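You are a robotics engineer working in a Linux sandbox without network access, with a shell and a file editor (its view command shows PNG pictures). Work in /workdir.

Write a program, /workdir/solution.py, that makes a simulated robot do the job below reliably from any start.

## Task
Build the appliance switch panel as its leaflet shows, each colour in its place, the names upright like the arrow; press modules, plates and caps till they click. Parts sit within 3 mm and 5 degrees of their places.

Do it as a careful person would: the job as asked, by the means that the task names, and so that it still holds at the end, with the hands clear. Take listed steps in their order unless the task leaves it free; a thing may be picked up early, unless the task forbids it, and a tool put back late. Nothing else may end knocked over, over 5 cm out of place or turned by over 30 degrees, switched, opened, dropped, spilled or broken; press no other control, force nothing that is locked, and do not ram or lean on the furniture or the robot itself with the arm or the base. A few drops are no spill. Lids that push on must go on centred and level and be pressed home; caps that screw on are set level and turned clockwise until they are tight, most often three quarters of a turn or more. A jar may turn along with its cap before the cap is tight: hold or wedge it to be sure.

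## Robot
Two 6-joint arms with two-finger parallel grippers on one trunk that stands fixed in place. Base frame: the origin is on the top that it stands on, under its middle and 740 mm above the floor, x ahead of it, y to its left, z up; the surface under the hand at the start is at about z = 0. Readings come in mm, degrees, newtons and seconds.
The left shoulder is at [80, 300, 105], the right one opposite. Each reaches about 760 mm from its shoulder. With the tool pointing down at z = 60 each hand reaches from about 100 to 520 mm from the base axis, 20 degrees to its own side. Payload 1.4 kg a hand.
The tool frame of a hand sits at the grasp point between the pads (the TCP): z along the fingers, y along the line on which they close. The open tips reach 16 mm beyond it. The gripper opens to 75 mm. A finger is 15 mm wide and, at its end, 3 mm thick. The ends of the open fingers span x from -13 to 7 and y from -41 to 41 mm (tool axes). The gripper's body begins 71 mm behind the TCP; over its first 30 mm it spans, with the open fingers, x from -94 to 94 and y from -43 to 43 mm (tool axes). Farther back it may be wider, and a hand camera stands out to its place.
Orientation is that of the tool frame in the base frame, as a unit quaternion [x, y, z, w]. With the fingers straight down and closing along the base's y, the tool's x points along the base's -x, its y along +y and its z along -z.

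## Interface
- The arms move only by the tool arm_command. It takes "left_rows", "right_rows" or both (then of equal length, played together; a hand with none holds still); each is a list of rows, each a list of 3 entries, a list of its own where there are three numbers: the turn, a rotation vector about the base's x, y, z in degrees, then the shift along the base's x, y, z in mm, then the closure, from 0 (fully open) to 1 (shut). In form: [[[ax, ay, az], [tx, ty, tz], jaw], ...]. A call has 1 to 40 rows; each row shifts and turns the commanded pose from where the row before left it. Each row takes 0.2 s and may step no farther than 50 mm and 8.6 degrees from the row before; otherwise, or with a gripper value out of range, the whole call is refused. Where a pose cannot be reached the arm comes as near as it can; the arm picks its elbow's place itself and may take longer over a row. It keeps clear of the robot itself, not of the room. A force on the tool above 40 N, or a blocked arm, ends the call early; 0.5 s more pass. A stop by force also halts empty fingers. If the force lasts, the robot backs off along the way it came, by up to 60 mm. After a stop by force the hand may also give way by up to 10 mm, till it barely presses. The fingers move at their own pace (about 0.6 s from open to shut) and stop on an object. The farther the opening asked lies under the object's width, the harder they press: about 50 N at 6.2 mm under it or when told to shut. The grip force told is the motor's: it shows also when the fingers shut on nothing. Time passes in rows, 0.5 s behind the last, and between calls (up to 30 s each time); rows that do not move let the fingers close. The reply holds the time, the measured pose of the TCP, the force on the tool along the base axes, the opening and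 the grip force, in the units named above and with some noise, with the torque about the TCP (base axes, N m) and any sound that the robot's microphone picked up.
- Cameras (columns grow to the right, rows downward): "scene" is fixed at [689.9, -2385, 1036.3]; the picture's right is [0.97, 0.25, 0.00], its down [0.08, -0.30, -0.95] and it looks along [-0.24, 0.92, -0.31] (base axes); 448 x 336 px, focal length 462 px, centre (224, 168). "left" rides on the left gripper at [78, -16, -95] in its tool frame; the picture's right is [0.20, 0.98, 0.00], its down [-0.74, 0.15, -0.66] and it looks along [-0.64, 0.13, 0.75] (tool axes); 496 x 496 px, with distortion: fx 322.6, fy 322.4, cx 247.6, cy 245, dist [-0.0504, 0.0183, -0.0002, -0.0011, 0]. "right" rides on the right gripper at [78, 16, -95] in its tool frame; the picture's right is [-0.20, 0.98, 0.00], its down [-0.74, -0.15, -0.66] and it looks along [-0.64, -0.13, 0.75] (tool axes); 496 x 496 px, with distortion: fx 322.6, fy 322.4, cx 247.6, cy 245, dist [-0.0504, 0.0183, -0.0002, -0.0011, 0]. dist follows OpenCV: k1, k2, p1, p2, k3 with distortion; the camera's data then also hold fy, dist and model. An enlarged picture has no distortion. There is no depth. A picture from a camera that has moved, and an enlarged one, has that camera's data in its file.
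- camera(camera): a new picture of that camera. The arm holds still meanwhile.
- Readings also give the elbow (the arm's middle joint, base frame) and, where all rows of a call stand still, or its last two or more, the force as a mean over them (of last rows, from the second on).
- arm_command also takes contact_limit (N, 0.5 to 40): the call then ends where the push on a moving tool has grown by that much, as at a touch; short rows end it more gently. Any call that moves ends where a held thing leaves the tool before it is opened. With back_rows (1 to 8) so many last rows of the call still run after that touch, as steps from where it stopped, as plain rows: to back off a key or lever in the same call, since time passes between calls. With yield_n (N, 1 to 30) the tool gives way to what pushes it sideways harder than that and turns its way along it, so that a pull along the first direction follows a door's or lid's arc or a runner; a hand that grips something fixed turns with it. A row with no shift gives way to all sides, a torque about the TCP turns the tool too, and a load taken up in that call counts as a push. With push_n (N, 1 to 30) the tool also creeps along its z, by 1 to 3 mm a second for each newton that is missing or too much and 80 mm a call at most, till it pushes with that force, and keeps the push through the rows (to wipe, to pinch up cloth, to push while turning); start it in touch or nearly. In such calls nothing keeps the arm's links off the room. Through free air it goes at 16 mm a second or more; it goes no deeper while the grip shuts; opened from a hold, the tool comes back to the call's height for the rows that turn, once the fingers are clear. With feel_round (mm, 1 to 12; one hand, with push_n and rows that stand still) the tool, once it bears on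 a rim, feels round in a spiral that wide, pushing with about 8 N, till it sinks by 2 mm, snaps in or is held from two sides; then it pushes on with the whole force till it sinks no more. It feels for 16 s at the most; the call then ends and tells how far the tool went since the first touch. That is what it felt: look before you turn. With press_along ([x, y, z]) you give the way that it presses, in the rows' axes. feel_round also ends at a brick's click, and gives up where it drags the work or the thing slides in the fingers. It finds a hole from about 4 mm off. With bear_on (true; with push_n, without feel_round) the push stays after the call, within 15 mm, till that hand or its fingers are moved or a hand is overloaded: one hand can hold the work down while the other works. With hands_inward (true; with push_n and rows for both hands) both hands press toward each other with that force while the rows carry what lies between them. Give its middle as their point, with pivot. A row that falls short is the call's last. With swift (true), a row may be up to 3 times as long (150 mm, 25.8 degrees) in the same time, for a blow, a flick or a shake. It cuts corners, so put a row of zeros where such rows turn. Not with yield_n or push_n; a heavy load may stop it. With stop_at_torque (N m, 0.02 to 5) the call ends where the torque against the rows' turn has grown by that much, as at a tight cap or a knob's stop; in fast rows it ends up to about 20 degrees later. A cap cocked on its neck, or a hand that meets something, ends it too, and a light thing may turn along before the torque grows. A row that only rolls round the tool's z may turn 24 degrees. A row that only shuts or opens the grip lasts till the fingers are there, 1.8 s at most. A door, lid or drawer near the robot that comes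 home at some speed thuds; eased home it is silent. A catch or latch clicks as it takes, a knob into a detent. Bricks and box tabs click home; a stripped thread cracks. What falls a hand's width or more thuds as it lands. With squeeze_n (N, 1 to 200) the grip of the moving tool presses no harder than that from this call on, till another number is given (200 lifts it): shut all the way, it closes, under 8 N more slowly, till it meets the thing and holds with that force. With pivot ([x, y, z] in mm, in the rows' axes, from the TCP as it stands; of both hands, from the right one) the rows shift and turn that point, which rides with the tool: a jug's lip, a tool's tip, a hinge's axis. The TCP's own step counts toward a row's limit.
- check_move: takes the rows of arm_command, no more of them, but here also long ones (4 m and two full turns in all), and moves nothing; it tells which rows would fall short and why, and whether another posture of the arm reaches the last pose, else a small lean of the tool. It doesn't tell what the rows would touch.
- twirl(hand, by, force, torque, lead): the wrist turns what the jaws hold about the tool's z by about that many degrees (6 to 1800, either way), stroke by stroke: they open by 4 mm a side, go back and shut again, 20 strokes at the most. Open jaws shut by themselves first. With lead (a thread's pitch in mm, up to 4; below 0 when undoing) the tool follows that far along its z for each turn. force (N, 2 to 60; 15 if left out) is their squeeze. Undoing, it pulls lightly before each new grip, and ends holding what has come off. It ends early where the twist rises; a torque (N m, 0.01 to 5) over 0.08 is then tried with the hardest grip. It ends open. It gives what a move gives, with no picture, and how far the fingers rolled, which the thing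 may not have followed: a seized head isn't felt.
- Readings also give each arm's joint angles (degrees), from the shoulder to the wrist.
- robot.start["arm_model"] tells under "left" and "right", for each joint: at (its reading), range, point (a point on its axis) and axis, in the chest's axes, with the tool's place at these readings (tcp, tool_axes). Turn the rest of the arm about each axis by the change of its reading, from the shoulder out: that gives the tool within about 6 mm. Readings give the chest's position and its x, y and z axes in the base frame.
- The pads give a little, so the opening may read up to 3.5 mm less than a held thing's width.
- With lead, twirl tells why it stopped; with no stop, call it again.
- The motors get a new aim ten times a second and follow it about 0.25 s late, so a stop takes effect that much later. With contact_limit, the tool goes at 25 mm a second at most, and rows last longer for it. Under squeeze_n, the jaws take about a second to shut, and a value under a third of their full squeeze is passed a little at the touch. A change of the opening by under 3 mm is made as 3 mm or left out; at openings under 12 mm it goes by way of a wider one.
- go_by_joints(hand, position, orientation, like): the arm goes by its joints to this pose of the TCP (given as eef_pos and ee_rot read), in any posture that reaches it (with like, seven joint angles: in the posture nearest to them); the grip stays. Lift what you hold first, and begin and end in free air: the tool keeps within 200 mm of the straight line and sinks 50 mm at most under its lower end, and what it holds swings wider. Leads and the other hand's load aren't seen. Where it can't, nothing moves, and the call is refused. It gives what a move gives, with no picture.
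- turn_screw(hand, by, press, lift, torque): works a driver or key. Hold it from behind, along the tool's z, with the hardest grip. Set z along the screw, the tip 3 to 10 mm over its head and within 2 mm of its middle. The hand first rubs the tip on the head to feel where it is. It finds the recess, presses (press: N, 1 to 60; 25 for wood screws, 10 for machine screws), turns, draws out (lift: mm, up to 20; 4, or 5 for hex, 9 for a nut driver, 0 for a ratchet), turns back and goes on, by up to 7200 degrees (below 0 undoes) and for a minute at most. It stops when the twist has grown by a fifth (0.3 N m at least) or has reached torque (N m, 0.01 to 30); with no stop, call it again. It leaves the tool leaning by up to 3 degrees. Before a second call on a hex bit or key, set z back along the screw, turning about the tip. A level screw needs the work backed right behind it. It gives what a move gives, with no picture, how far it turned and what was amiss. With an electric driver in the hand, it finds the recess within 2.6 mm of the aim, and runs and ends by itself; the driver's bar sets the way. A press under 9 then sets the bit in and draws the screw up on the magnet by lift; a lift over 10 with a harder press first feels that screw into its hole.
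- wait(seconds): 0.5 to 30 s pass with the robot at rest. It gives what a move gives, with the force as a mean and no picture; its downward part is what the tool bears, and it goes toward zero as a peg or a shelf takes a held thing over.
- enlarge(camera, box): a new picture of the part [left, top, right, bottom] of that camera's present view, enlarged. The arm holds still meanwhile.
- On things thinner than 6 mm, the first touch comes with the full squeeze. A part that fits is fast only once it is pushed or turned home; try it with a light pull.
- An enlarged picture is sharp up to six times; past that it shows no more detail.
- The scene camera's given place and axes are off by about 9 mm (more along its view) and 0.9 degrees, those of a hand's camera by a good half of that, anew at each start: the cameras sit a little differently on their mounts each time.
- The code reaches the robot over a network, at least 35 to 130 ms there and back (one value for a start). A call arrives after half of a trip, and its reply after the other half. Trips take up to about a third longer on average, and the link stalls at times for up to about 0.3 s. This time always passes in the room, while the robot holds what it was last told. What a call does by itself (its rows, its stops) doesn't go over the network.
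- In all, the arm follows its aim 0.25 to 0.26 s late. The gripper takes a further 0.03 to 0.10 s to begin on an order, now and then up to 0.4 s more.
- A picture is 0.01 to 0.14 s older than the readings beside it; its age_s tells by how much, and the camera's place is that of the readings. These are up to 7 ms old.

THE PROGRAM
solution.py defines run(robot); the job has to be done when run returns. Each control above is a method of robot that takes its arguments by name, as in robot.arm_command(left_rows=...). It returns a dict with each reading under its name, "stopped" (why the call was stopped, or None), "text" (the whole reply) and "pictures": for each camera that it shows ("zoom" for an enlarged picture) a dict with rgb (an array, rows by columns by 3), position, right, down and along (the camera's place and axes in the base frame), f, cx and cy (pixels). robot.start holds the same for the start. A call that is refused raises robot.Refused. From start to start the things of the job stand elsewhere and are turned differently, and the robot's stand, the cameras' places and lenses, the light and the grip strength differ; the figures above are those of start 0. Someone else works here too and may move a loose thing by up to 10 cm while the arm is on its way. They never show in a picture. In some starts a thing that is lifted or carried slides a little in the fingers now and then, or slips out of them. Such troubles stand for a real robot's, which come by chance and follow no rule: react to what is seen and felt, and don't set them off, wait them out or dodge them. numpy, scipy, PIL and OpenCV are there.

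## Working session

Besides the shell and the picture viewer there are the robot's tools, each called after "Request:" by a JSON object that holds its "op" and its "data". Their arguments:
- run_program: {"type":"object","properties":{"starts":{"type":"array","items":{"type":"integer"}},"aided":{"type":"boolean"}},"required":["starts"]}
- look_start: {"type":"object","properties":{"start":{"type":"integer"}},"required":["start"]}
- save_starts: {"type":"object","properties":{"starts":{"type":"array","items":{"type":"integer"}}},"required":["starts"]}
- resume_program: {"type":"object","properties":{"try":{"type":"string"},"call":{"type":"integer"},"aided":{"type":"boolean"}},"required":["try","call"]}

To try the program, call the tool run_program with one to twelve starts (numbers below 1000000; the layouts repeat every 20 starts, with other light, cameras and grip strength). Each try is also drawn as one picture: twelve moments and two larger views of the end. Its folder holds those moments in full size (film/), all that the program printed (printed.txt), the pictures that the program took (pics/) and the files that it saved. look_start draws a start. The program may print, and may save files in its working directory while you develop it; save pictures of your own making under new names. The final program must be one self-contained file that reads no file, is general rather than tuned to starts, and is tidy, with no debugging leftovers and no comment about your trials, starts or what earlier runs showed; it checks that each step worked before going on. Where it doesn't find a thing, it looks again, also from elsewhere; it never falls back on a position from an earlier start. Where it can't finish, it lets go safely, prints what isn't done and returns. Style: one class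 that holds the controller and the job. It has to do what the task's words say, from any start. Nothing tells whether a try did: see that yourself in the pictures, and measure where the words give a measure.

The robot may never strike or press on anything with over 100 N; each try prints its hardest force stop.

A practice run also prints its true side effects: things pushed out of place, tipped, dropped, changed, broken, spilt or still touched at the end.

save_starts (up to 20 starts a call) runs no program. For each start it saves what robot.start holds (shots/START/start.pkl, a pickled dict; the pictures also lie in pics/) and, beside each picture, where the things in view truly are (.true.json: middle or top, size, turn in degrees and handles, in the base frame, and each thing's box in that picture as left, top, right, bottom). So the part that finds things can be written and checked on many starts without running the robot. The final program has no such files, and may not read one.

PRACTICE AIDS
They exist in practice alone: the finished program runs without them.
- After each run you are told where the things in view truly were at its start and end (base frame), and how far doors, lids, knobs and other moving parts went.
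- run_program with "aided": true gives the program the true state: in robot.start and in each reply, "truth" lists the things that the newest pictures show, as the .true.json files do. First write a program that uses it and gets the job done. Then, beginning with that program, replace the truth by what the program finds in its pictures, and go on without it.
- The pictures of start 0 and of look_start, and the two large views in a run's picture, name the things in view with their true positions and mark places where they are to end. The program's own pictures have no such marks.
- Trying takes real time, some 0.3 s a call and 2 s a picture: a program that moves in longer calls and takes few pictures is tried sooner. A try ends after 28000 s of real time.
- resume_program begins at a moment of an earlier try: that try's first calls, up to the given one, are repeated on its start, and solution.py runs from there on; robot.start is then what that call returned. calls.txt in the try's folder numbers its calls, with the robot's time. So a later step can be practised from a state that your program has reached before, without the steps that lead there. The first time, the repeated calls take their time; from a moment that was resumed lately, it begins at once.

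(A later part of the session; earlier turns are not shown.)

```bash
cd /workdir/dev; cat p1_model.py
```

```text
"""Builds the appliance switch panel with the right arm, guided by its hand camera.

The arm's readings are too coarse for the fits of this kit, so every picture is matched against
an edge model of the kit. That gives the hand's true pose, and the joints are nudged until the
part stands over its place.

Poses are 4 x 4 matrices in mm. Unless said otherwise they are in the kit's frame: origin on the
table under the panel's middle, y along the panel's arrow, z up. A part's own frame lies in the
middle of its underside.
"""
import functools
import itertools
import re
from types import SimpleNamespace

import cv2
import numpy as np
from scipy.spatial import ConvexHull
from scipy.spatial.transform import Rotation

# Dimensions of the kit (mm).
BOARD_TOP, RAIL_TOP, RACK_TOP, TILE_TOP, BOX_TOP = 12.0, 20.0, 26.0, 34.1, 65.8
SWITCH_ROW, FUSE_ROW = 40.0, -40.0
WINDOWS = (-42.0, -14.0, 14.0, 42.0)
ARROW, LABEL_ROW = (-95.1, 60.4), -80.0
RACK_HOLES = ((-165.0, -9.0), (-165.0, 27.0), (-165.0, 63.0), (-165.0, 99.0))
FRAME_HIGH, PLATE_HIGH, CAP_HIGH, FUSE_HIGH = 7.0, 12.0, 16.0, 25.0
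FLANGE_LOW, FLANGE_TOP, MODULE_HIGH = 22.3, 30.2, 38.0
FRAME_SEAT, MODULE_SEAT, PLATE_SEAT, FUSE_SEAT, CAP_SEAT, RACK_SEAT = 66.0, 51.0, 73.3, 72.5, 89.0, 15.3

# The gripper, in the tool's frame.
FINGER_TIP, FINGER_HALF, FULL_OPENING = 16.0, 6.0, 75.0
BODY_POINTS = list(itertools.product(np.linspace(-94, 94, 12), np.linspace(-43, 43, 5), (-66, -100)))
MOST_LEAN = 39.0    # degrees that the hand can lean, its fingertips on the table, before its body meets that

# The six joints, from the shoulder out.
STIFFNESS = np.radians([80e3, 80e3, 80e3, 10e3, 10e3, 10e3])    # N mm a degree
FRICTION = np.array([0.55, 1.05, 0.7, 0.7, 0.7, 0.65])          # degrees that a joint trails its command
POSTURE_SCALE = np.array([1.0, 1.0, 0.7, 0.5, 0.5, 0.3])        # how much each counts in comparing postures

# Colours, as the logarithms of red and of blue against green.
COLOURS = {"red": (0.8, -0.1), "yellow": (0.14, -1.05), "green": (-0.6, -0.4), "blue": (-0.42, 0.48),
           "grey": (-0.03, 0.02), "wood": (0.2, -0.33)}
SWITCH_COLOURS = ("red", "yellow", "green", "blue")

ROUND, LONG = ("fuse", "cap"), ("frame", "plate")
ANY_WAY = tuple(range(0, 360, 30))

# How each kind of part is handled.
#   count: how many the kit has;  turns: the turns that leave it as it was
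#   holds: the ways to seat it: heading of the hand, width between the pads, height of the fingertips
#   handles: the ways just to move it: a point, the turn that lays y along the closing line, the width
#   rests: the ways it may lie (tipped by, rolled by), upright first;  squeeze: the grip's force (N)
#   rim: how far above its seat it first meets anything;  catch: the same for its latch, if it has one
#   fit: how well it has to stand over its place (mm along, and degrees about, each axis)
BAR = dict(count=2, turns=(0, 180), rests=[(0, 0)], fit=(0.4, 0.4, 1.5, 1.5, 0.8, 0.4),
           handles=[((x, 0, 4), "z", 0, 52.0) for x in (0, -45, 45)])
MODULE = dict(count=4, rests=[(0, 0), (83.6, 0), (77.4, 90), (180, 0)], fit=(0.35, 0.35, 1.5, 2, 2, 0.9),
              handles=[((0, 0, 26), "z", 0, 42.0), ((0, 0, 26), "z", 90, 26.0)], squeeze=50, rim=22.0, catch=6.7)
KINDS = {
    "frame": SimpleNamespace(holds=[(yaw, 52.0, 1.2) for yaw in (0, 180)], squeeze=40, rim=5.0, catch=None, **BAR),
    "plate": SimpleNamespace(holds=[(yaw, 52.0, 3.0) for yaw in (0, 180)], squeeze=50, rim=8.0, catch=3.0, **BAR),
    "switch": SimpleNamespace(turns=(0,), holds=[(yaw, 42.0, FLANGE_LOW + 1.6) for yaw in (0, 180)], **MODULE),
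    "holder": SimpleNamespace(turns=(0, 180), holds=[(yaw, 42.0, FLANGE_LOW + 1.8) for yaw in (0, 180)]
                              + [(yaw, 20.6, FLANGE_TOP + 1.6) for yaw in (90, 270)], **MODULE),
    "fuse": SimpleNamespace(count=4, turns=ANY_WAY, holds=[(yaw, 6.2, 17.5) for yaw in ANY_WAY],
                            handles=[((0, 0, 19), "z", yaw, 6.2) for yaw in ANY_WAY[:6]]
                            + [((0, y, 12.5), "x", 90, 25.0) for y in (0, -4, 4)],
                            rests=[(0, 0), (90, 0)], squeeze=25, rim=16.5, catch=None,
                            fit=(0.22, 0.22, 1.5, 2, 2, 2.5)),
    "cap": SimpleNamespace(count=4, turns=ANY_WAY, holds=[(yaw, 15.0, 7.0) for yaw in ANY_WAY],
                           handles=[((0, 0, 10), "z", yaw, 15.0) for yaw in ANY_WAY[:6]] + [((0, 0, 8), "x", 90, 16.0)],
                           rests=[(0, 0), (90, 0), (180, 0)], squeeze=45, rim=8.5, catch=3.0,
                           fit=(0.3, 0.3, 1.5, 2, 2, 2.5)),
}

OTHER_END = np.array([[-1, 0, 0, 0], [0, 1, 0, 0], [0, 0, -1, FUSE_HIGH], [0, 0, 0, 1]])     # a fuse, upside down

# How far a fit may move a thing that rests on a known level, and one that lies askew.
ON_LEVEL, ASKEW = (3, 3, 0.02, 0.02, 0.02, 3), (3, 3, 2, 5, 5, 5)

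# The heights at which a stray part may come to rest.
LEVELS = (0.0, BOARD_TOP, RAIL_TOP, RACK_TOP, TILE_TOP, BOX_TOP, FRAME_SEAT + FRAME_HIGH, PLATE_SEAT + PLATE_HIGH)

# The points that the hand looks at in a search: first those that show all of the board, then those round it.
BOARD_STATIONS = [(220, -30), (240, 60), (-240, 60), (-240, -60), (0, 0), (330, -40), (-330, 20)]
OTHER_STATIONS = [(120, -110), (-120, -110), (120, 100), (-120, 100), (400, 60), (380, -150), (240, -180), (60, -190),
                  (-400, -60), (-400, 100)]

# Where a part is aimed in successive tries to get it in, beside the place as measured (mm).
ASIDES = ((0, 0), (0, 0), (0.6, 0), (-0.6, 0), (0, 0.6), (0, -0.6), (1.1, 0), (-1.1, 0))


# ---------------------------------------------------------------------- poses

def pose(turn=np.eye(3), at=(0, 0, 0)):
    matrix = np.eye(4)
    matrix[:3, :3], matrix[:3, 3] = turn, at
    return matrix


def shift(x=0.0, y=0.0, z=0.0):
    return pose(at=(x, y, z))


def spin(axis, degrees):
    return pose(Rotation.from_euler(axis, degrees, degrees=True).as_matrix())


def inverse(matrix):
    return pose(matrix[:3, :3].T, -matrix[:3, :3].T @ matrix[:3, 3])


def carry(matrix, points):
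    return np.asarray(points, float) @ matrix[:3, :3].T + matrix[:3, 3]


def from_twist(twist):
    """The pose of a shift (mm) and a rotation vector (degrees)."""
    return pose(Rotation.from_rotvec(twist[3:], degrees=True).as_matrix(), twist[:3])


def to_twist(matrix):
    return np.r_[matrix[:3, 3], Rotation.from_matrix(matrix[:3, :3]).as_rotvec(degrees=True)]


def gap(now, goal):
    """The shift and turn that take one pose to another, along the axes both are given in."""
    return to_twist(pose(goal[:3, :3] @ now[:3, :3].T, goal[:3, 3] - now[:3, 3]))


def moved(matrix, step):
    """The pose that lies such a gap away."""
    return pose(from_twist(step)[:3, :3] @ matrix[:3, :3], matrix[:3, 3] + step[:3])


def squared(matrix):
    """The rotation nearest to a rounded one."""
    left, _, right = np.linalg.svd(np.asarray(matrix, float))
    return left @ right


def heading(matrix):
    return np.degrees(np.arctan2(matrix[1, 0], matrix[0, 0]))


def lean(matrix):
    return np.degrees(np.arccos(np.clip(matrix[2, 2], -1, 1)))


def pointing_down(yaw, pitch):
    """The tool looking along the heading yaw, its fingers leaning forward by pitch."""
    return spin("z", yaw) @ spin("y", 180 - pitch)


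def grid(xs, ys, z):
    return np.stack(np.meshgrid(np.array(xs, float), ys, [z], indexing="ij"), axis=-1).reshape(-1, 3)


# ---------------------------------------------------------------------- shapes
# A shape is a list of edge points, of upright cylinders and of convex solids that hide what lies
# behind them. An edge point is its place, its direction, the normals of the two faces that meet
# there, and the radius by which the edge is rounded.

def new_shape(step=1.5):
    return SimpleNamespace(edges=[], posts=[], solids=[], corners=[], cores=[], step=step)


def add_edge(shape, start, end, face_a=(0, 0, 0), face_b=(0, 0, 0), radius=0.0):
    start, end = np.array(start, float), np.array(end, float)
    length = np.linalg.norm(end - start)
    way, margin = (end - start) / length, min(1.0, 0.3 * length)
    for along in np.linspace(margin, length - margin, max(2, int(length / shape.step))):
        shape.edges.append([*(start + along * way), *way, *face_a, *face_b, radius])


def add_rectangle(shape, x, y, wide, deep, z, up=1, outward=1, radius=0.0):
    corners = [(x + a * wide / 2, y + b * deep / 2, z) for a, b in ((-1, -1), (1, -1), (1, 1), (-1, 1))]
    for k, side in enumerate(((0, -1, 0), (1, 0, 0), (0, 1, 0), (-1, 0, 0))):
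        add_edge(shape, corners[k], corners[(k + 1) % 4], np.multiply(side, outward), (0, 0, up), radius)


def add_ring(shape, x, y, radius, z):
    for angle in np.linspace(0, 2 * np.pi, max(20, int(2 * np.pi * radius / shape.step)), endpoint=False):
        c, s = np.cos(angle), np.sin(angle)
        shape.edges.append([x + radius * c, y + radius * s, z, -s, c, 0, *[0] * 7])


def add_solid(shape, corners):
    shape.solids.append(np.unique(ConvexHull(corners).equations.round(5), axis=0))
    shape.corners.extend(corners)
    shape.cores.append(np.mean(corners, axis=0))


def add_block(shape, x, y, wide, deep, low, high):
    add_solid(shape, list(itertools.product((x - wide / 2, x + wide / 2), (y - deep / 2, y + deep / 2), (low, high))))


def add_outline(shape, x, y, wide, deep, low, high, radius=0.0):
    add_rectangle(shape, x, y, wide, deep, high, 1, 1, radius)
    add_rectangle(shape, x, y, wide, deep, low, -1, 1, radius)
    for a, b in itertools.product((-1, 1), repeat=2):
        corner = x + a * wide / 2, y + b * deep / 2
        add_edge(shape, (*corner, low), (*corner, high), (a, 0, 0), (0, b, 0), radius)


def add_box(shape, x, y, wide, deep, low, high, radius=0.0):
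    add_outline(shape, x, y, wide, deep, low, high, radius)
    add_block(shape, x, y, wide, deep, low, high)


def add_post(shape, x, y, radius, low, high):
    shape.posts.append((x, y, radius, low, high))
    angles = np.linspace(0, 2 * np.pi, 12, endpoint=False)
    add_solid(shape, [(x + radius * np.cos(a), y + radius * np.sin(a), z) for a in angles for z in (low, high)])


def finished(shape):
    shape.edges, shape.corners = np.array(shape.edges, float).reshape(-1, 13), np.array(shape.corners, float)
    return shape


def board_shape():
    shape = new_shape(3.0)
    add_box(shape, 0, 0, 740, 250, 0, BOARD_TOP)
    for x in (-350, -220, 220, 350):
        add_box(shape, x, 45.8, 8, 143.6, BOARD_TOP, RAIL_TOP)
    add_box(shape, -165, 45.1, 24.2, 140.3, BOARD_TOP, RACK_TOP)
    return finished(shape)


def panel_shape():
    shape = new_shape(2.0)
    add_box(shape, 0, 0, 230, 190, BOARD_TOP, TILE_TOP, 0.8)
    add_rectangle(shape, *ARROW, 26.1, 40.5, TILE_TOP)
    for y in (SWITCH_ROW, FUSE_ROW):
        add_outline(shape, 0, y, 146, 52, TILE_TOP, BOX_TOP, 0.5)
        add_rectangle(shape, 0, y, 116, 44, BOX_TOP, 1, -1, 0.5)
        for side in (-1, 1):
            add_block(shape, 0, y + 24 * side, 146, 4, TILE_TOP, BOX_TOP)
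            add_block(shape, 65.5 * side, y, 15, 52, TILE_TOP, BOX_TOP)
            add_post(shape, 65 * side, y, 2.4, BOX_TOP, BOX_TOP + 3)
    return finished(shape)


def grid_shape(high, window_deep, underside, radius):
    """A frame or a front plate: a slab with four windows whose walls end at the underside."""
    shape = new_shape(2.0)
    add_outline(shape, 0, 0, 146, 52, 0, high, radius)
    for x in WINDOWS:
        add_rectangle(shape, x, 0, 21.9, window_deep, high, 1, -1, radius)
        add_rectangle(shape, x, 0, 21.9, window_deep, underside, -1, -1, radius)
    for side in (-1, 1):
        add_block(shape, 0, side * (52 + window_deep) / 4, 146, (52 - window_deep) / 2, 0, high)
        add_block(shape, 63 * side, 0, 20, 52, 0, high)
        if underside == 0:
            add_ring(shape, 65 * side, 0, 2.6, high)
    for x in (-28, 0, 28):
        add_block(shape, x, 0, 6, 52, underside, high)
    return finished(shape)


def module_shape(has_hole):
    shape = new_shape(1.2)
    add_box(shape, 0, 0, 21, 32, 0, FLANGE_LOW, 1.6)
    add_box(shape, 0, 0, 26, 42, FLANGE_LOW, FLANGE_TOP, 0.3)
    if has_hole:
        add_box(shape, 0, 0, 20.6, 29.8, FLANGE_TOP, MODULE_HIGH, 0.3)
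        add_ring(shape, 0, 0, 3.6, MODULE_HIGH)
    else:
        add_box(shape, 0, 0, 20.9, 29.9, FLANGE_TOP, MODULE_HIGH + 0.6, 1.5)
    return finished(shape)


def fuse_shape():
    shape = new_shape(0.5)
    add_post(shape, 0, 0, 2.98, 5.5, 19.5)
    for low, high in ((0.5, 5.5), (19.5, FUSE_HIGH - 0.6)):
        add_post(shape, 0, 0, 3.12, low, high)
        add_ring(shape, 0, 0, 3.12, low)
        add_ring(shape, 0, 0, 3.12, high)
    add_ring(shape, 0, 0, 2.5, FUSE_HIGH)
    shape.corners.append((0, 0, 0))
    return finished(shape)


def cap_shape():
    shape = new_shape(0.7)
    add_post(shape, 0, 0, 7.45, 0, CAP_HIGH - 1)
    for radius, z in ((4.7, 0), (3.5, 0.2), (7.2, 0), (7.5, CAP_HIGH - 1), (6.5, CAP_HIGH)):
        add_ring(shape, 0, 0, radius, z)
    shape.corners.append((0, 0, CAP_HIGH))
    return finished(shape)


def leaflet_shape():
    """The leaflet, leaning back from the middle of its lower edge."""
    shape = new_shape(4.0)
    face = [(-210, 0, 1.5), (210, 0, 1.5), (210, 193, 265), (-210, 193, 265)]
    for k in range(4):
        add_edge(shape, face[k], face[k - 1])
    add_solid(shape, face + [(x, y, 0) for x in (-210, 210) for y in (0, 193)])
    return finished(shape)


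def gripper_shape(opening):
    shape = new_shape(1.0)
    for side in (-1, 1):
        def at(x, y, z):
            return x, side * (opening / 2 + y), z
        for start, end in (((-6, 0, 15.5), (-47.1, 2.4, -30)), ((5, 0.5, 16), (-5, 0.5, 16)),
                           ((6, 3.1, 15), (5.5, 8.2, -11.3)), ((5.5, 8.2, -11.3), (5.5, 19.4, -38)),
                           ((6, 0, 15), (7.6, 2.2, -38)), ((6, 0.3, 16), (6, 2.8, 16))):
            add_edge(shape, at(*start), at(*end))
        knee = [at(x, y, -11.3) for x in (7.5, -31) for y in (0.5, 8.8)]
        add_solid(shape, knee + [at(x, y, 16.6) for x in (6.6, -6.6) for y in (-0.4, 3.6)])
        add_solid(shape, knee + [at(x, y, -64) for x in (9, -80) for y in (2, 32)])
    add_block(shape, -30, 0, 110, 180, -110, -58)
    return finished(shape)


SHAPES = {
    "board": board_shape(),
    "panel": panel_shape(),
    "leaflet": leaflet_shape(),
    "frame": grid_shape(FRAME_HIGH, 32.9, 0, 0.4),
    "plate": grid_shape(PLATE_HIGH, 31.5, PLATE_HIGH - 3, 0.2),
    "switch": module_shape(False),
    "holder": module_shape(True),
    "fuse": fuse_shape(),
    "cap": cap_shape(),
}


# ---------------------------------------------------------------------- things, grips and slots

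def new_thing(kind, place):
    """Something of the kit. share tells how many of its edges a picture bore out; spread, how a fit may move it."""
    return SimpleNamespace(kind=kind, shape=SHAPES[kind], pose=place, spread=ON_LEVEL, colour=None, share=0.0,
                           seated=False, on_panel=kind == "panel")
< truncated lines 341-428 >
..._a).sum(1) > 0) & ((ray * face_b).sum(1) > 0)
    drawn = sharp + radius * (np.where(crease[:, None], both * np.sqrt(0.5), rim) - both)
    for x, y, size, low, high in shape.posts:
        toward = np.arctan2(eye[1] - y, eye[0] - x)
        aside = np.arccos(size / max(np.hypot(eye[0] - x, eye[1] - y), size))
        side = np.array([(x + size * np.cos(toward + s * aside), y + size * np.sin(toward + s * aside), z)
                         for s in (-1, 1) for z in np.arange(low + 0.6, high, shape.step)])
        sharp, drawn = np.vstack([sharp, side]), np.vstack([drawn, side])
        way = np.vstack([way, np.tile((0, 0, 1.0), (len(side), 1))])
    return sharp, drawn, way


def hidden_by(shape, eye, points):
    """Which points a shape's solids hide from an eye, all in the shape's frame."""
    hidden = np.zeros(len(points), bool)
    low, high = shape.corners.min(0), shape.corners.max(0)
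    ray = np.where(np.abs(eye - points) < 1e-9, 1e-9, eye - points)
    a, b = (low - points) / ray, (high - points) / ray
    near = np.nonzero(np.maximum(np.minimum(a, b).max(1), 0) <= np.minimum(np.maximum(a, b).min(1), 1))[0]
    for planes in shape.solids if len(near) else ():
        outside = points[near] @ planes[:, :3].T + planes[:, 3] + 0.25
        rate = ray[near] @ planes[:, :3].T
        cross = -outside / np.where(np.abs(rate) < 1e-9, 1e-9, rate)
        hidden[near] |= np.where(rate < 0, cross, 0).max(1) < np.where(rate >= 0, cross, 1).min(1)
    return hidden


def sample(image, pixels):
    """The image's values at an array of sub-pixel places."""
    flat = pixels.reshape(-1, 2).astype(np.float32)
    padded = np.vstack([flat, np.zeros((-len(flat) % 2048, 2), np.float32)]).reshape(-1, 2048, 2)
    values = cv2.remap(image, padded, None, cv2.INTER_LINEAR, borderMode=cv2.BORDER_REPLICATE)
    return values.reshape(len(padded) * 2048, -1)[:len(flat)].reshape(*pixels.shape[:-1], -1)


def make_view(picture, balance=1.0):
    """A picture without distortion and colour cast, with its gradients and the camera's pose as read."""
    rgb = np.ascontiguousarray(picture["rgb"])
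    focal = np.array([picture["f"], picture.get("fy", picture["f"])], float)
    centre = np.array([picture["cx"], picture["cy"]], float) - 0.5
    if picture.get("dist") is not None:
        lens = np.array([[focal[0], 0, centre[0]], [0, focal[1], centre[1]], [0, 0, 1]])
        maps = cv2.initUndistortRectifyMap(lens, np.array(picture["dist"], float), None, lens,
                                           rgb.shape[1::-1], cv2.CV_32FC1)
        rgb = cv2.remap(rgb, *maps, cv2.INTER_CUBIC, borderMode=cv2.BORDER_REPLICATE)
    smooth = cv2.GaussianBlur(np.float32(rgb * balance), (0, 0), 0.8)
    axes = np.array([picture["right"], picture["down"], picture["along"]], float).T
    return SimpleNamespace(
        rgb=rgb, smooth=smooth, focal=focal, centre=centre, size=np.array(rgb.shape[1::-1]),
        dx=cv2.Sobel(smooth, cv2.CV_32F, 1, 0, scale=1 / 8), dy=cv2.Sobel(smooth, cv2.CV_32F, 0, 1, scale=1 / 8),
        light=cv2.GaussianBlur(smooth.mean(2), (0, 0), 2.0) + 25, read=pose(squared(axes), picture["position"]),
        camera=None, strengths=None)


def project(view, points):
    """The pixels of points given in the camera's frame."""
    return points[..., :2] / np.maximum(points[..., 2:], 1.0) * view.focal + view.centre


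def image_edges(view, points, ways):
    """The pixels and unit normals of edge points given in the camera's frame."""
    pixels = project(view, points)
    along = project(view, points + 0.1 * ways) - pixels
    along /= np.maximum(np.linalg.norm(along, axis=-1, keepdims=True), 1e-9)
    return pixels, np.stack([-along[..., 1], along[..., 0]], axis=-1)


def nearest_edges(view, pixels, normals, reach):
    """How far along its normal each pixel finds an edge of its own direction, and how clearly."""
    offsets = np.arange(-reach - 1, reach + 1.01, 0.5)
    along = np.c_[normals[:, 1], -normals[:, 0]]
    line = pixels[:, None] + offsets[:, None] * normals[:, None]
    band = line[:, :, None] + np.array([-1.5, 0, 1.5])[:, None] * along[:, None, None]
    dx, dy, light = sample(view.dx, band).mean(2), sample(view.dy, band).mean(2), sample(view.light, pixels)
    across = np.linalg.norm(dx * normals[:, None, :1] + dy * normals[:, None, 1:], axis=2) / light
    askew = np.linalg.norm(dx * along[:, None, :1] + dy * along[:, None, 1:], axis=2) / light
    inner = across[:, 1:-1]
    peak = (inner >= across[:, :-2]) & (inner > across[:, 2:]) & (inner > 0.012) & (inner > 1.6 * askew[:, 1:-1])
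    merit = np.where(peak, np.sqrt(inner) * np.exp(-0.5 * (offsets[1:-1] / (0.7 * reach)) ** 2), 0)
    row, best = np.arange(len(pixels)), merit.argmax(1) + 1
    before, top, after = across[row, best - 1], across[row, best], across[row, best + 1]
    distance = offsets[best] + 0.25 * (before - after) / np.minimum(before - 2 * top + after, -1e-9)
    found = merit.max(1) > 0
    return np.where(found, distance, 0), np.where(found, np.minimum(top / 0.05, 1), 0)


def fit_edges(view, points, ways, start, expected, spread, reaches):
    """The pose in the camera's frame at which edge points lie on the picture's edges.

    The expected pose holds it with the given spread along and about its own axes. Returns the
    pose and the share of the points that found their edge.
    """
    fitted, prior, share = start, np.diag(1 / np.square(spread, dtype=float)), 0.0
    zoom = max(1.0, view.focal[0] / 400) ** 0.6
    for reach in reaches if len(points) >= 8 else ():
        seen = carry(fitted, points)
        pixels, normals = image_edges(view, seen, ways @ fitted[:3, :3].T)
        distance, weight = nearest_edges(view, pixels, normals, round(reach * zoom))
        scaled = normals * view.focal / seen[:, 2:]
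        pull = np.c_[scaled, -(scaled * seen[:, :2]).sum(1) / seen[:, 2]] @ fitted[:3, :3]
        rates = np.c_[pull, np.radians(np.cross(points, pull))]
        strayed, step = to_twist(inverse(expected) @ fitted), np.zeros(6)
        for width in (0.6, 0.25, 0.25, 0.25):
            trust = 0.3 * weight / (1 + ((distance - rates @ step) / (width * reach * zoom)) ** 2) ** 2 / zoom ** 2
            step = np.linalg.solve(rates.T @ (rates * trust[:, None]) + prior,
                                   rates.T @ (trust * distance) - prior @ strayed)
        fitted = fitted @ from_twist(step)
        share = float(np.mean(weight * np.exp(-0.5 * ((distance - rates @ step) / zoom) ** 2)))
    return fitted, share


def edge_support(view, pixels, normals):
    """How strongly the picture has an edge of the right direction at or beside each pixel (0 to 1)."""
    if view.strengths is None:
        layers = []
        for angle in np.arange(8) * np.pi / 8:
            c, s = np.cos(angle), np.sin(angle)
            across = np.linalg.norm(c * view.dx + s * view.dy, axis=2)
            askew = np.linalg.norm(c * view.dy - s * view.dx, axis=2)
            strength = np.clip((across - 1.5 * askew) / view.light / 0.07, 0, 1).astype(np.float32)
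            layers.append(cv2.GaussianBlur(strength, (0, 0), 1.2))
        view.strengths = np.array(layers)
    layer = np.rint(np.arctan2(normals[..., 1], normals[..., 0]) * 8 / np.pi).astype(int) % 8
    x, y = np.rint(pixels[..., 0]).astype(int), np.rint(pixels[..., 1]).astype(int)
    inside = (x >= 0) & (x < view.size[0]) & (y >= 0) & (y < view.size[1])
    return view.strengths[layer, np.where(inside, y, 0), np.where(inside, x, 0)] * inside


def best_apart(scores, places, apart, count):
    """The indices of the best scores whose places lie at least so far apart."""
    scores, chosen = scores.astype(float), []
    while len(chosen) < count and scores.max() > 0:
        chosen.append(int(scores.argmax()))
        scores[np.linalg.norm(places - places[chosen[-1]], axis=1) < apart] = 0
    return chosen


def fit_from_afar(view, points, ways, expected, spread, reach, starts=4):
    """Like fit_edges, for edges that may lie up to reach pixels from where they are expected."""
    if len(points) < 8:
        return expected, 0.0
    few = slice(None, None, max(1, len(points) // 400))
    seen = carry(expected, points[few])
    pixels, normals = image_edges(view, seen, ways[few] @ expected[:3, :3].T)
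    slides = np.array(list(itertools.product(np.arange(-reach, reach + 1, 2.0), repeat=2)))
    scores = edge_support(view, pixels + slides[:, None], normals[None]).mean(1)
    depth = 1 / np.mean(1 / seen[:, 2])
    tries = [fit_edges(view, points[few], ways[few], shift(*(slides[k] * depth / view.focal)) @ expected,
                       expected, spread, (10, 8, 6, 4, 3) if reach > 20 else (6, 4, 3))
             for k in best_apart(scores, slides, 7, starts)]
    best = max(tries, key=lambda found: found[1])[0] if tries else expected
    return fit_edges(view, points, ways, best, expected, spread, (4, 3, 2))


def scan(view, shape, groups, centre, radius, step, unexplained):
    """Slides a shape over a level grid round a centre, to see where a view's unexplained edges bear it out.

    Each group is a list of ways it may lie, as poses over the origin. Returns the grid's points
    and, for each group, the best score at each point and the number of the pose that has it.
    """
    extent = max(np.abs(carry(stance, shape.corners)[:, :2]).max() for group in groups for stance in group)
    cells, margin = int(radius / step), int(extent / step) + 2
    size, line = 2 * cells + 1, np.arange(-cells, cells + 1) * step
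    first = np.add(centre, -(cells + margin) * step)
    lens = np.array([[view.focal[0], 0, view.centre[0]], [0, view.focal[1], view.centre[1]], [0, 0, 1]])
    to_pixels, pixels = lens @ inverse(view.camera)[:3], np.indices(view.size, np.float32).T

    @functools.cache
    def support(*way):
        vanishing = np.float32(to_pixels[:, :3] @ way)
        along = vanishing[:2] - pixels * vanishing[2]
        return edge_support(view, pixels, along[..., ::-1] * np.float32((-1, 1))) * unexplained

    @functools.cache
    def layer(height, *way):
        level = np.array([[0, step, first[0]], [step, 0, first[1]], [0, 0, height * step], [0, 0, 1.0]])
        return cv2.warpPerspective(support(*way), to_pixels @ level, (size + 2 * margin,) * 2,
                                   flags=cv2.INTER_NEAREST | cv2.WARP_INVERSE_MAP)

    def score(stance):
        eye = carry(inverse(shift(*centre) @ stance), view.camera[:3, 3])
        points, _, ways = edge_points(shape, eye)
        shown = np.nonzero(~hidden_by(shape, eye, points))[0]
        shown = shown[::len(shown) // 160 + 1]
        ways = np.rint(2.4 * ways[shown] @ stance[:3, :3].T)
        ways *= np.sign(ways @ (25, 5, 1))[:, None]
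        return sum(layer(z, *way)[margin + x:margin + x + size, margin + y:margin + y + size] for (x, y, z), way
                   in zip(np.rint(carry(stance, points[shown]) / step).astype(int), ways)).ravel() / len(shown)

    scores = [np.array([score(stance) for stance in group]) for group in groups]
    return grid(line + centre[0], line + centre[1], 0), [(each.max(0), each.argmax(0)) for each in scores]


def without_ridges(scores, half=24):
    """A scan's scores less what runs on in a line: any stretch of a long edge looks a little like a small part."""
    square = scores.reshape(round(np.sqrt(len(scores))), -1)
    wide, ridges = cv2.dilate(square, np.ones((3, 3))), []
    for angle in np.radians(np.arange(0, 180, 7.5)):
        end = np.rint(half * np.array([np.cos(angle), np.sin(angle)])).astype(int)
        line = cv2.line(np.zeros((2 * half + 1,) * 2, np.uint8), half - end, half + end, 1)
        ridges.append(cv2.morphologyEx(wide, cv2.MORPH_OPEN, line))
    return (square - 0.7 * np.max(ridges, axis=0)).ravel()


def colour_names(rgb):
    logs = np.log(np.asarray(rgb, np.float32) + 4)
    apart = (logs[..., ::2] - logs[..., 1:2])[..., None, :] - np.float32(list(COLOURS.values()))
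    return np.array(list(COLOURS))[(apart ** 2).sum(-1).argmin(-1)]


def blobs(mask, least):
    """The middles and areas of a mask's patches, the largest first."""
    _, _, stats, middles = cv2.connectedComponentsWithStats(mask.astype(np.uint8))
    found = [(middle, area) for middle, area in zip(middles[1:], stats[1:, cv2.CC_STAT_AREA]) if area >= least]
    return sorted(found, key=lambda blob: -blob[1])


def guess_kits(view):
    """Poses of the kit that put the panel's arrow on something yellow and its tiles on blue, the best first."""
    yellow = np.uint8(colour_names(view.smooth) == "yellow")
    blue = np.clip(4 * np.log((view.smooth[..., 2] + 4) / (view.smooth[..., 0] + 4)) - 0.5, -0.5, 1)
    probes = grid(np.arange(-130, 131, 10), np.arange(-110, 111, 10), TILE_TOP)
    tiled = (np.abs(probes[:, :2]) < (115, 95)).all(1)
    boxed = (np.abs(probes[:, 0]) < 73) & (np.abs(np.abs(probes[:, 1]) - SWITCH_ROW) < 26)
    probes[boxed, 2] = BOX_TOP
    wanted, guesses = np.where(tiled & ~boxed, 1.0, -1.0), []
    for middle, _ in blobs(cv2.dilate(yellow, np.ones((5, 5))), 80)[:8]:
        ray = view.camera[:3, :3] @ np.r_[(middle - view.centre) / view.focal, 1]
        if ray[2] > -0.2:
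            continue
        arrow = view.camera[:3, 3] + ray * (TILE_TOP - view.camera[2, 3]) / ray[2]
        for yaw in range(0, 360, 4):
            kit = shift(*arrow[:2]) @ spin("z", yaw) @ shift(-ARROW[0], -ARROW[1])
            pixels = project(view, carry(inverse(view.camera) @ kit, probes))
            inside = ((pixels > 0) & (pixels < view.size - 1)).all(1)
            guesses.append(((sample(blue, pixels)[:, 0] * wanted * inside).sum(), kit))
    if not guesses:
        return []
    places = np.array([carry(kit, (100, -80, 0)) for _, kit in guesses])
    return [guesses[k][1] for k in best_apart(np.array([score for score, _ in guesses]), places, 25, 3)]


def switch_order(view):
    """The switches' colours in a picture of the leaflet, from the arrow's end on, or None."""
    names = colour_names(view.smooth)
    patches = {name: blobs(cv2.morphologyEx(np.uint8(names == name), cv2.MORPH_OPEN, np.ones((3, 3))), 20)[:12]
               for name in SWITCH_COLOURS}
    arrows = np.array([middle for middle, _ in blobs(names == "yellow", 12)]).reshape(-1, 2)
    for row in itertools.product(*patches.values()):
        middles, areas = (np.array(column) for column in zip(*row))
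        size = np.sqrt(areas.mean())
        if areas.max() > 3 * areas.min() or np.ptp(middles, axis=0).max() > 7 * size:
            continue
        for order in itertools.permutations(range(4)):
            steps = np.diff(middles[list(order)], axis=0)
            step, pitch = steps.mean(0), np.linalg.norm(steps.mean(0))
            arrow = middles[order[0]] + (ARROW[0] - WINDOWS[0]) / (WINDOWS[1] - WINDOWS[0]) * step
            even = np.abs(steps - step).max() < 0.25 * pitch
            if even and (np.linalg.norm(arrows - arrow, axis=1) < 1.2 * pitch).any():
                return [SWITCH_COLOURS[k] for k in order]
    return None
```

```bash
cd /workdir/dev; sed -n 338,432p p1_model.py; cat p3_see.py
```

```text
    """Something of the kit. share tells how many of its edges a picture bore out; spread, how a fit may move it."""
    return SimpleNamespace(kind=kind, shape=SHAPES[kind], pose=place, spread=ON_LEVEL, colour=None, share=0.0,
                           seated=False, on_panel=kind == "panel")


def lowest(shape, place):
    return carry(place, shape.corners)[:, 2].min()


def grounded(shape, turn):
    """The pose in which a shape, turned so, touches the level z = 0 with its middle over the origin."""
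    middle = carry(turn, (shape.corners.min(0) + shape.corners.max(0)) / 2)
    return shift(-middle[0], -middle[1], -lowest(shape, turn)) @ turn


def rests(kind):
    """The poses in which a part may lie at the origin. Tipped over, its top points along -x."""
    return [grounded(SHAPES[kind], spin("y", -tipped) @ spin("z", rolled)) for tipped, rolled in KINDS[kind].rests]


def new_plan(grasp, width, cost):
    """A way to hold a part: the tool's pose in its frame. With a turn, it can be seated so, turned by that."""
    return SimpleNamespace(grasp=grasp, width=width, cost=cost, spare=0, turn=None)


def seating_plans(thing):
    """The ways to hold a part that stands upright. The steeper the hand, the better its place is seen."""
    steepest = 20 if thing.kind in ROUND else 40
    for (yaw, width, low), pitch in itertools.product(KINDS[thing.kind].holds, range(-10, steepest + 1, 5)):
        tips = low + FINGER_HALF * abs(np.sin(np.radians(pitch)))
        grasp = shift(z=tips) @ pointing_down(yaw, pitch) @ shift(z=-FINGER_TIP)
        yield new_plan(grasp, width, abs(pitch - 2) - 0.5 * width)


def moving_plans(thing):
    """The ways to hold a part however it lies. The cost is how far the hand would lean with the part upright."""
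    handles, floor = KINDS[thing.kind].handles, lowest(thing.shape, thing.pose)
    ends = [np.eye(4), OTHER_END] if thing.kind == "fuse" and lean(thing.pose) > 45 else [np.eye(4)]
    for end, (point, axis, turn, width), angle, side in itertools.product(ends, handles, range(0, 360, 3), (0, 180)):
        tool = thing.pose @ end @ shift(*point) @ spin(axis, turn) @ spin("y", angle) @ spin("z", side)
        slant = 180 - lean(tool)
        if slant < MOST_LEAN + 0.5 and abs(tool[2, 1]) < 0.42 and (angle % 6 == 0 or slant > MOST_LEAN - 3):
            corners = carry(tool, grid((-FINGER_HALF, FINGER_HALF), (-width / 2, width / 2), 4))
            tool = shift(z=max(0.0, floor + 0.4 - corners[:, 2].min())) @ tool @ shift(z=4 - FINGER_TIP)
            grasp = inverse(thing.pose) @ tool
            off_centre = np.linalg.norm(np.subtract(point, handles[0][0]))
            yield new_plan(grasp, width, 180 - lean(end @ grasp) + 0.5 * off_centre)


def leaflet_steps(order, labels):
    """The slots of each step of the leaflet, in the panel's frame. A fuse or a cap goes by its holder's slot."""
    def slot(kind, x, y, z, colour=None, base=None):
        name = f"{colour + ' ' if colour else ''}{kind} {WINDOWS.index(x) + 1 if x else 1 + (y < 0)}"
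        return SimpleNamespace(name=name, kind=kind, place=shift(x, y, z), base=base, colour=colour,
                               tried=False, thing=None)

    frames = [slot("frame", 0, y, FRAME_SEAT) for y in (SWITCH_ROW, FUSE_ROW)]
    switches = [slot("switch", x, SWITCH_ROW, MODULE_SEAT, colour) for x, colour in zip(WINDOWS, order)]
    holders = [slot("holder", x, FUSE_ROW, MODULE_SEAT) for x in WINDOWS]
    plates = [slot("plate", 0, y, PLATE_SEAT) for y in (SWITCH_ROW, FUSE_ROW)]
    fuses = [slot("fuse", x, FUSE_ROW, FUSE_SEAT, label, holder) for x, holder, label in zip(WINDOWS, holders, labels)]
    caps = [slot("cap", x, FUSE_ROW, CAP_SEAT, None, holder) for x, holder in zip(WINDOWS, holders)]
    return [frames, switches[::-1], holders[::-1], plates, fuses[::-1], caps[::-1]]


def hand_points(opening):
    """Points all over the fingers, the gripper's body and the camera, in the tool's frame."""
    points = list(BODY_POINTS)
    for up in (0, 2, 4, 7, 10, 14, 19, 25, 32, 42, 54, 68):
        thick = np.interp(up, (0, 27, 80), (3.1, 8.2, 30))
        points += [(x, side * (opening / 2 + y), FINGER_TIP - up) for side in (-1, 1) for y in (0.05 * up, thick)
                   for x in np.linspace(-FINGER_HALF - 0.9 * up, FINGER_HALF, 5 + up // 6)]
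    return np.array(points)


def distance_to(shape, points):
    """About how near points in a shape's frame come to its solids; below 0 if one is inside."""
    near = points[((points > shape.corners.min(0) - 10) & (points < shape.corners.max(0) + 10)).all(1)]
    return min([10.0] + [(near @ planes[:, :3].T + planes[:, 3]).max(1).min() for planes in shape.solids if len(near)])


# ---------------------------------------------------------------------- pictures

def edge_points(shape, eye):
    """A shape's edges from an eye in its frame: sharp places, places as drawn, and directions."""
    edges = shape.edges
    sharp, way, face_a, face_b, radius = np.split(edges, (3, 6, 9, 12), axis=1)
    ray, both = eye - sharp, face_a + face_b
    rim = np.cross(way, ray)
    rim *= np.sign((rim * both).sum(1, keepdims=True)) / np.maximum(np.linalg.norm(rim, axis=1, keepdims=True), 1e-9)
    crease = ((ray * face_a).sum(1) > 0) & ((ray * face_b).sum(1) > 0)
    drawn = sharp + radius * (np.where(crease[:, None], both * np.sqrt(0.5), rim) - both)
    for x, y, size, low, high in shape.posts:
        toward = np.arctan2(eye[1] - y, eye[0] - x)
        aside = np.arccos(size / max(np.hypot(eye[0] - x, eye[1] - y), size))
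    # ------------------------------------------------------------------ seeing

    def kit_things(self):
        """What is known of the kit, but for the part in the hand."""
        return [thing for thing in self.things if thing is not self.held and thing.kind != "leaflet"]

    def in_sight(self, view, points, things=(), far=430.0):
        """Which points lie in a view with nothing before them: not the hand, the known things or the given ones."""
        seen = carry(inverse(view.camera), points)
        pixels = project(view, seen)
        clear = (seen[:, 2] > 30) & (seen[:, 2] < far) & (pixels > 5).all(1) & (pixels < view.size - 6).all(1)
        hiders = {id(thing): (thing.shape, thing.pose) for thing in (*self.things, *things)}
        for shape, place in [(gripper_shape(self.opening), view.camera @ inverse(self.mount)), *hiders.values()]:
            back = inverse(place)
            clear[clear] = ~hidden_by(shape, carry(back, view.camera[:3, 3]), carry(back, points[clear]))
        return clear

    def visible_edges(self, view, things):
        """The edge points of things that nothing hides in a view, and their directions."""
        parts = []
        for thing in things:
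            sharp, drawn, ways = edge_points(thing.shape, carry(inverse(thing.pose), view.camera[:3, 3]))
            parts.append(np.c_[carry(thing.pose, sharp), carry(thing.pose, drawn), ways @ thing.pose[:3, :3].T])
        edges = np.vstack(parts)
        edges = edges[self.in_sight(view, edges[:, :3], things)]
        return edges[:, 3:6], edges[:, 6:]

    def colours_at(self, view, thing, points):
        """The colours of those points of a thing's surface that a view shows."""
        points = carry(thing.pose, points)
        points = points[self.in_sight(view, points, [thing])]
        if not len(points):
            return np.zeros((0, 3))
        return sample(view.smooth, project(view, carry(inverse(view.camera), points)))

    def calibrate_mount(self, view):
        """Finds the camera's true place on the hand, and its colour cast, from the grey fingers in a picture."""
        _, points, ways = edge_points(gripper_shape(self.opening), self.mount[:3, 3])
        told = inverse(self.mount)
        fits = [fit_from_afar(view, points, ways, shift(z=depth) @ told, (7, 7, 7, 0.4, 0.4, 0.4), 40, 2)
                for depth in (-14, -7, 0, 7, 14)]
        fitted, share = max(fits, key=lambda found: found[1])
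        if share > 0.6:
            self.mount = inverse(fitted)
            pads = [(x, side * (self.opening / 2 + y), z) for side in (-1, 1)
                    for x, y, z in ((6, 4, -5), (6, 5, -15), (6, 8, -25), (6, 10, -35), (-10, 0, -10), (-15, 1, -20))]
            grey = np.median(sample(np.float32(view.rgb), project(view, carry(fitted, pads))), axis=0) + 4
            self.balance = grey.mean() / grey
        return share > 0.6

    def take_view(self):
        self.view = make_view(self.listen(self.robot.camera(camera="right"))["pictures"]["right"], self.balance)
        self.view.camera = self.tool @ self.mount
        if self.held:
            self.held.pose = self.tool @ self.grip
        return self.view

    def fit_camera(self, view, things, reach, spread):
        """The camera's pose from the things in a view, and the share of their edges that agrees."""
        pivot = view.camera @ inverse(self.mount)
        points, ways = self.visible_edges(view, things)
        fitted, share = fit_from_afar(view, carry(inverse(pivot), points), ways @ pivot[:3, :3],
                                      inverse(self.mount), spread, reach)
        return pivot @ inverse(fitted), share if len(points) > 60 else 0.0

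    def look(self, without=(), settled=False):
        """Takes a picture and learns from it where the hand truly is. Tells whether that worked."""
        view = self.take_view()
        things = [thing for thing in self.kit_things() if not any(thing is other for other in without)]
        searches = ((4, (1, 1, 1, 0.4, 0.4, 0.4)), (16, (3, 3, 3, 1, 1, 1)), (44, (8, 8, 8, 3, 3, 3)))
        for reach, spread in searches[0 if settled else 1:]:
            camera, view.share = self.fit_camera(view, things, reach, spread)
            if view.share > 0.55:
                break
        if view.share < 0.45:
            return False
        view.camera = camera
        self.learn(camera @ inverse(self.mount))
        if self.held:
            self.held.pose = self.tool @ self.grip
        return True

    def look_by(self, thing):
        """Like look, by the last view of one thing alone: for where nothing else is in sight."""
        camera, share = self.fit_camera(self.view, [thing], 16, (3, 3, 3, 0.3, 0.3, 0.3))
        self.note("look by", thing.kind, share)
        if share > 0.55:
            self.view.camera = camera
            self.learn(camera @ inverse(self.mount))
        return share > 0.55

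    def fit_thing(self, thing, spread, reach=0, view=None):
        """A thing's pose in a view, within reach of where it is believed to be, and the share of edges that agrees."""
        view, origin = view or self.view, thing.pose[:3, 3]
        points, ways = self.visible_edges(view, [thing])
        expected = inverse(view.camera) @ shift(*origin)
        if reach:
            pixels = min(60, round(reach * view.focal[0] / max(expected[2, 3], 50)))
            fitted, share = fit_from_afar(view, points - origin, ways, expected, spread, pixels)
        else:
            fitted, share = fit_edges(view, points - origin, ways, expected, expected, spread, (4, 3, 2, 2))
        return view.camera @ fitted @ shift(*-origin) @ thing.pose, share * min(1.0, len(points) / 40)

    def likely_poses(self, kind, groups, centre, radius, step, count):
        """The best places in the last view for each group of ways that a thing may lie, as in scan."""
        view, shape, unexplained = self.view, SHAPES[kind], np.ones(self.view.size[::-1], np.uint8)
        known = self.visible_edges(view, [self.board] if kind == "panel" else self.things)[0]
        x, y = np.rint(project(view, carry(inverse(view.camera), known))).astype(int).T
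        unexplained[y, x] = 0
        places, results = scan(view, shape, groups, centre, radius, step, cv2.erode(unexplained, np.ones((4, 4))))
        for group, (scores, stances) in zip(groups, results):
            scores = without_ridges(scores) if kind in ROUND else scores
            few = np.argsort(-scores)[:len(scores) // 5]
            middles = places[few] + carry(group[0], shape.corners.mean(0))
            few = few[self.in_sight(view, middles)] if kind in KINDS else few
            for k in best_apart(scores[few], places[few], 10, count) if len(few) else ():
                yield shift(*places[few[k]]) @ group[stances[few[k]]]

    def enlarged(self, box):
        view = make_view(self.listen(self.robot.enlarge(camera="right", box=box))["pictures"]["zoom"], self.balance)
        view.camera = self.view.camera
        return view

    def close_up(self, thing):
        """An enlarged picture of a thing in the last view, or that view itself if the thing fills much of it."""
        pixels = project(self.view, carry(inverse(self.view.camera) @ thing.pose, thing.shape.corners))
        low, high = pixels.min(0), pixels.max(0)
        side = int(max((high - low).max() + 40, 90))
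        if side > 260:
            return self.view
        left, top = np.clip((low + high - side) / 2, 0, self.view.size - side).astype(int).tolist()
        return self.enlarged([left, top, left + side, top + side])

    def refit(self, thing, reach=0, view=None):
        """Brings the place of a thing that rests on something up to date. Tells whether it was seen."""
        view = view or (self.close_up(thing) if thing.kind in ROUND or thing.spread is ASKEW else self.view)
        place, share = self.fit_thing(thing, thing.spread, reach, view)
        self.note("refit", thing.kind, gap(thing.pose, place), share, quiet=True)
        if share > 0.55:
            thing.pose = place
        return share > 0.55

    def refit_held(self):
        """Finds the held part's pose in the fingers, where it may have slid or swung. Tells whether it was seen."""
        thing, tool, view = self.held, self.tool, self.close_up(self.held)
        place, share = self.fit_thing(thing, (1, 1, 0.3, 2, 2, 2), 2, view)
        if share < self.grip_share - 0.1:
            options = [(place, share + 0.05)]
            for swing in range(-80, 81, 8):
                thing.pose = self.swung(tool, swing)
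                options.append(self.fit_thing(thing, (4, 4, 4, 5, 5, 5), 8, view if abs(swing) < 20 else self.view))
            thing.pose = max(options, key=lambda found: found[1])[0]
            place, share = self.fit_thing(thing, (2, 2, 2, 3, 3, 3), 1, self.close_up(thing))
        self.note("held", gap(tool @ self.grip, place), share, self.grip_share, self.opening, quiet=share > 0.6 and np.abs(gap(tool @ self.grip, place) / (1, 1, 1, 2, 2, 2)).max() < 1.5)
        if share > 0.5:
            self.grip, self.grip_share = inverse(tool) @ place, share
        thing.pose = tool @ self.grip
        return share > 0.4

    def bearing(self, point):
        """The heading from the shoulder to a point."""
        away = np.subtract(point[:2], carry(inverse(self.kit), self.joint_points[0])[:2])
        return np.degrees(np.arctan2(away[1], away[0]))

    def lookout(self, target, distance, turn=0.0):
        """The tool's pose from which a point lies in the clear part of the picture, or None."""
        for _, pitch, share in sorted((pitch + 90 * abs(1 - share), pitch, share) for pitch in range(0, 61, 3)
                                      for share in (0.7, 0.8, 0.9, 1.0, 1.2, 1.5)):
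            aim = self.mount[:3, 3] + share * distance * np.array([-0.36, -0.07, 0.93])
            tool = shift(*target) @ pointing_down(self.bearing(target), pitch) @ spin("z", -turn) @ shift(*-aim)
            if self.posture(self.raised(tool), 4) is not None:
                return self.raised(tool)
        return None
```

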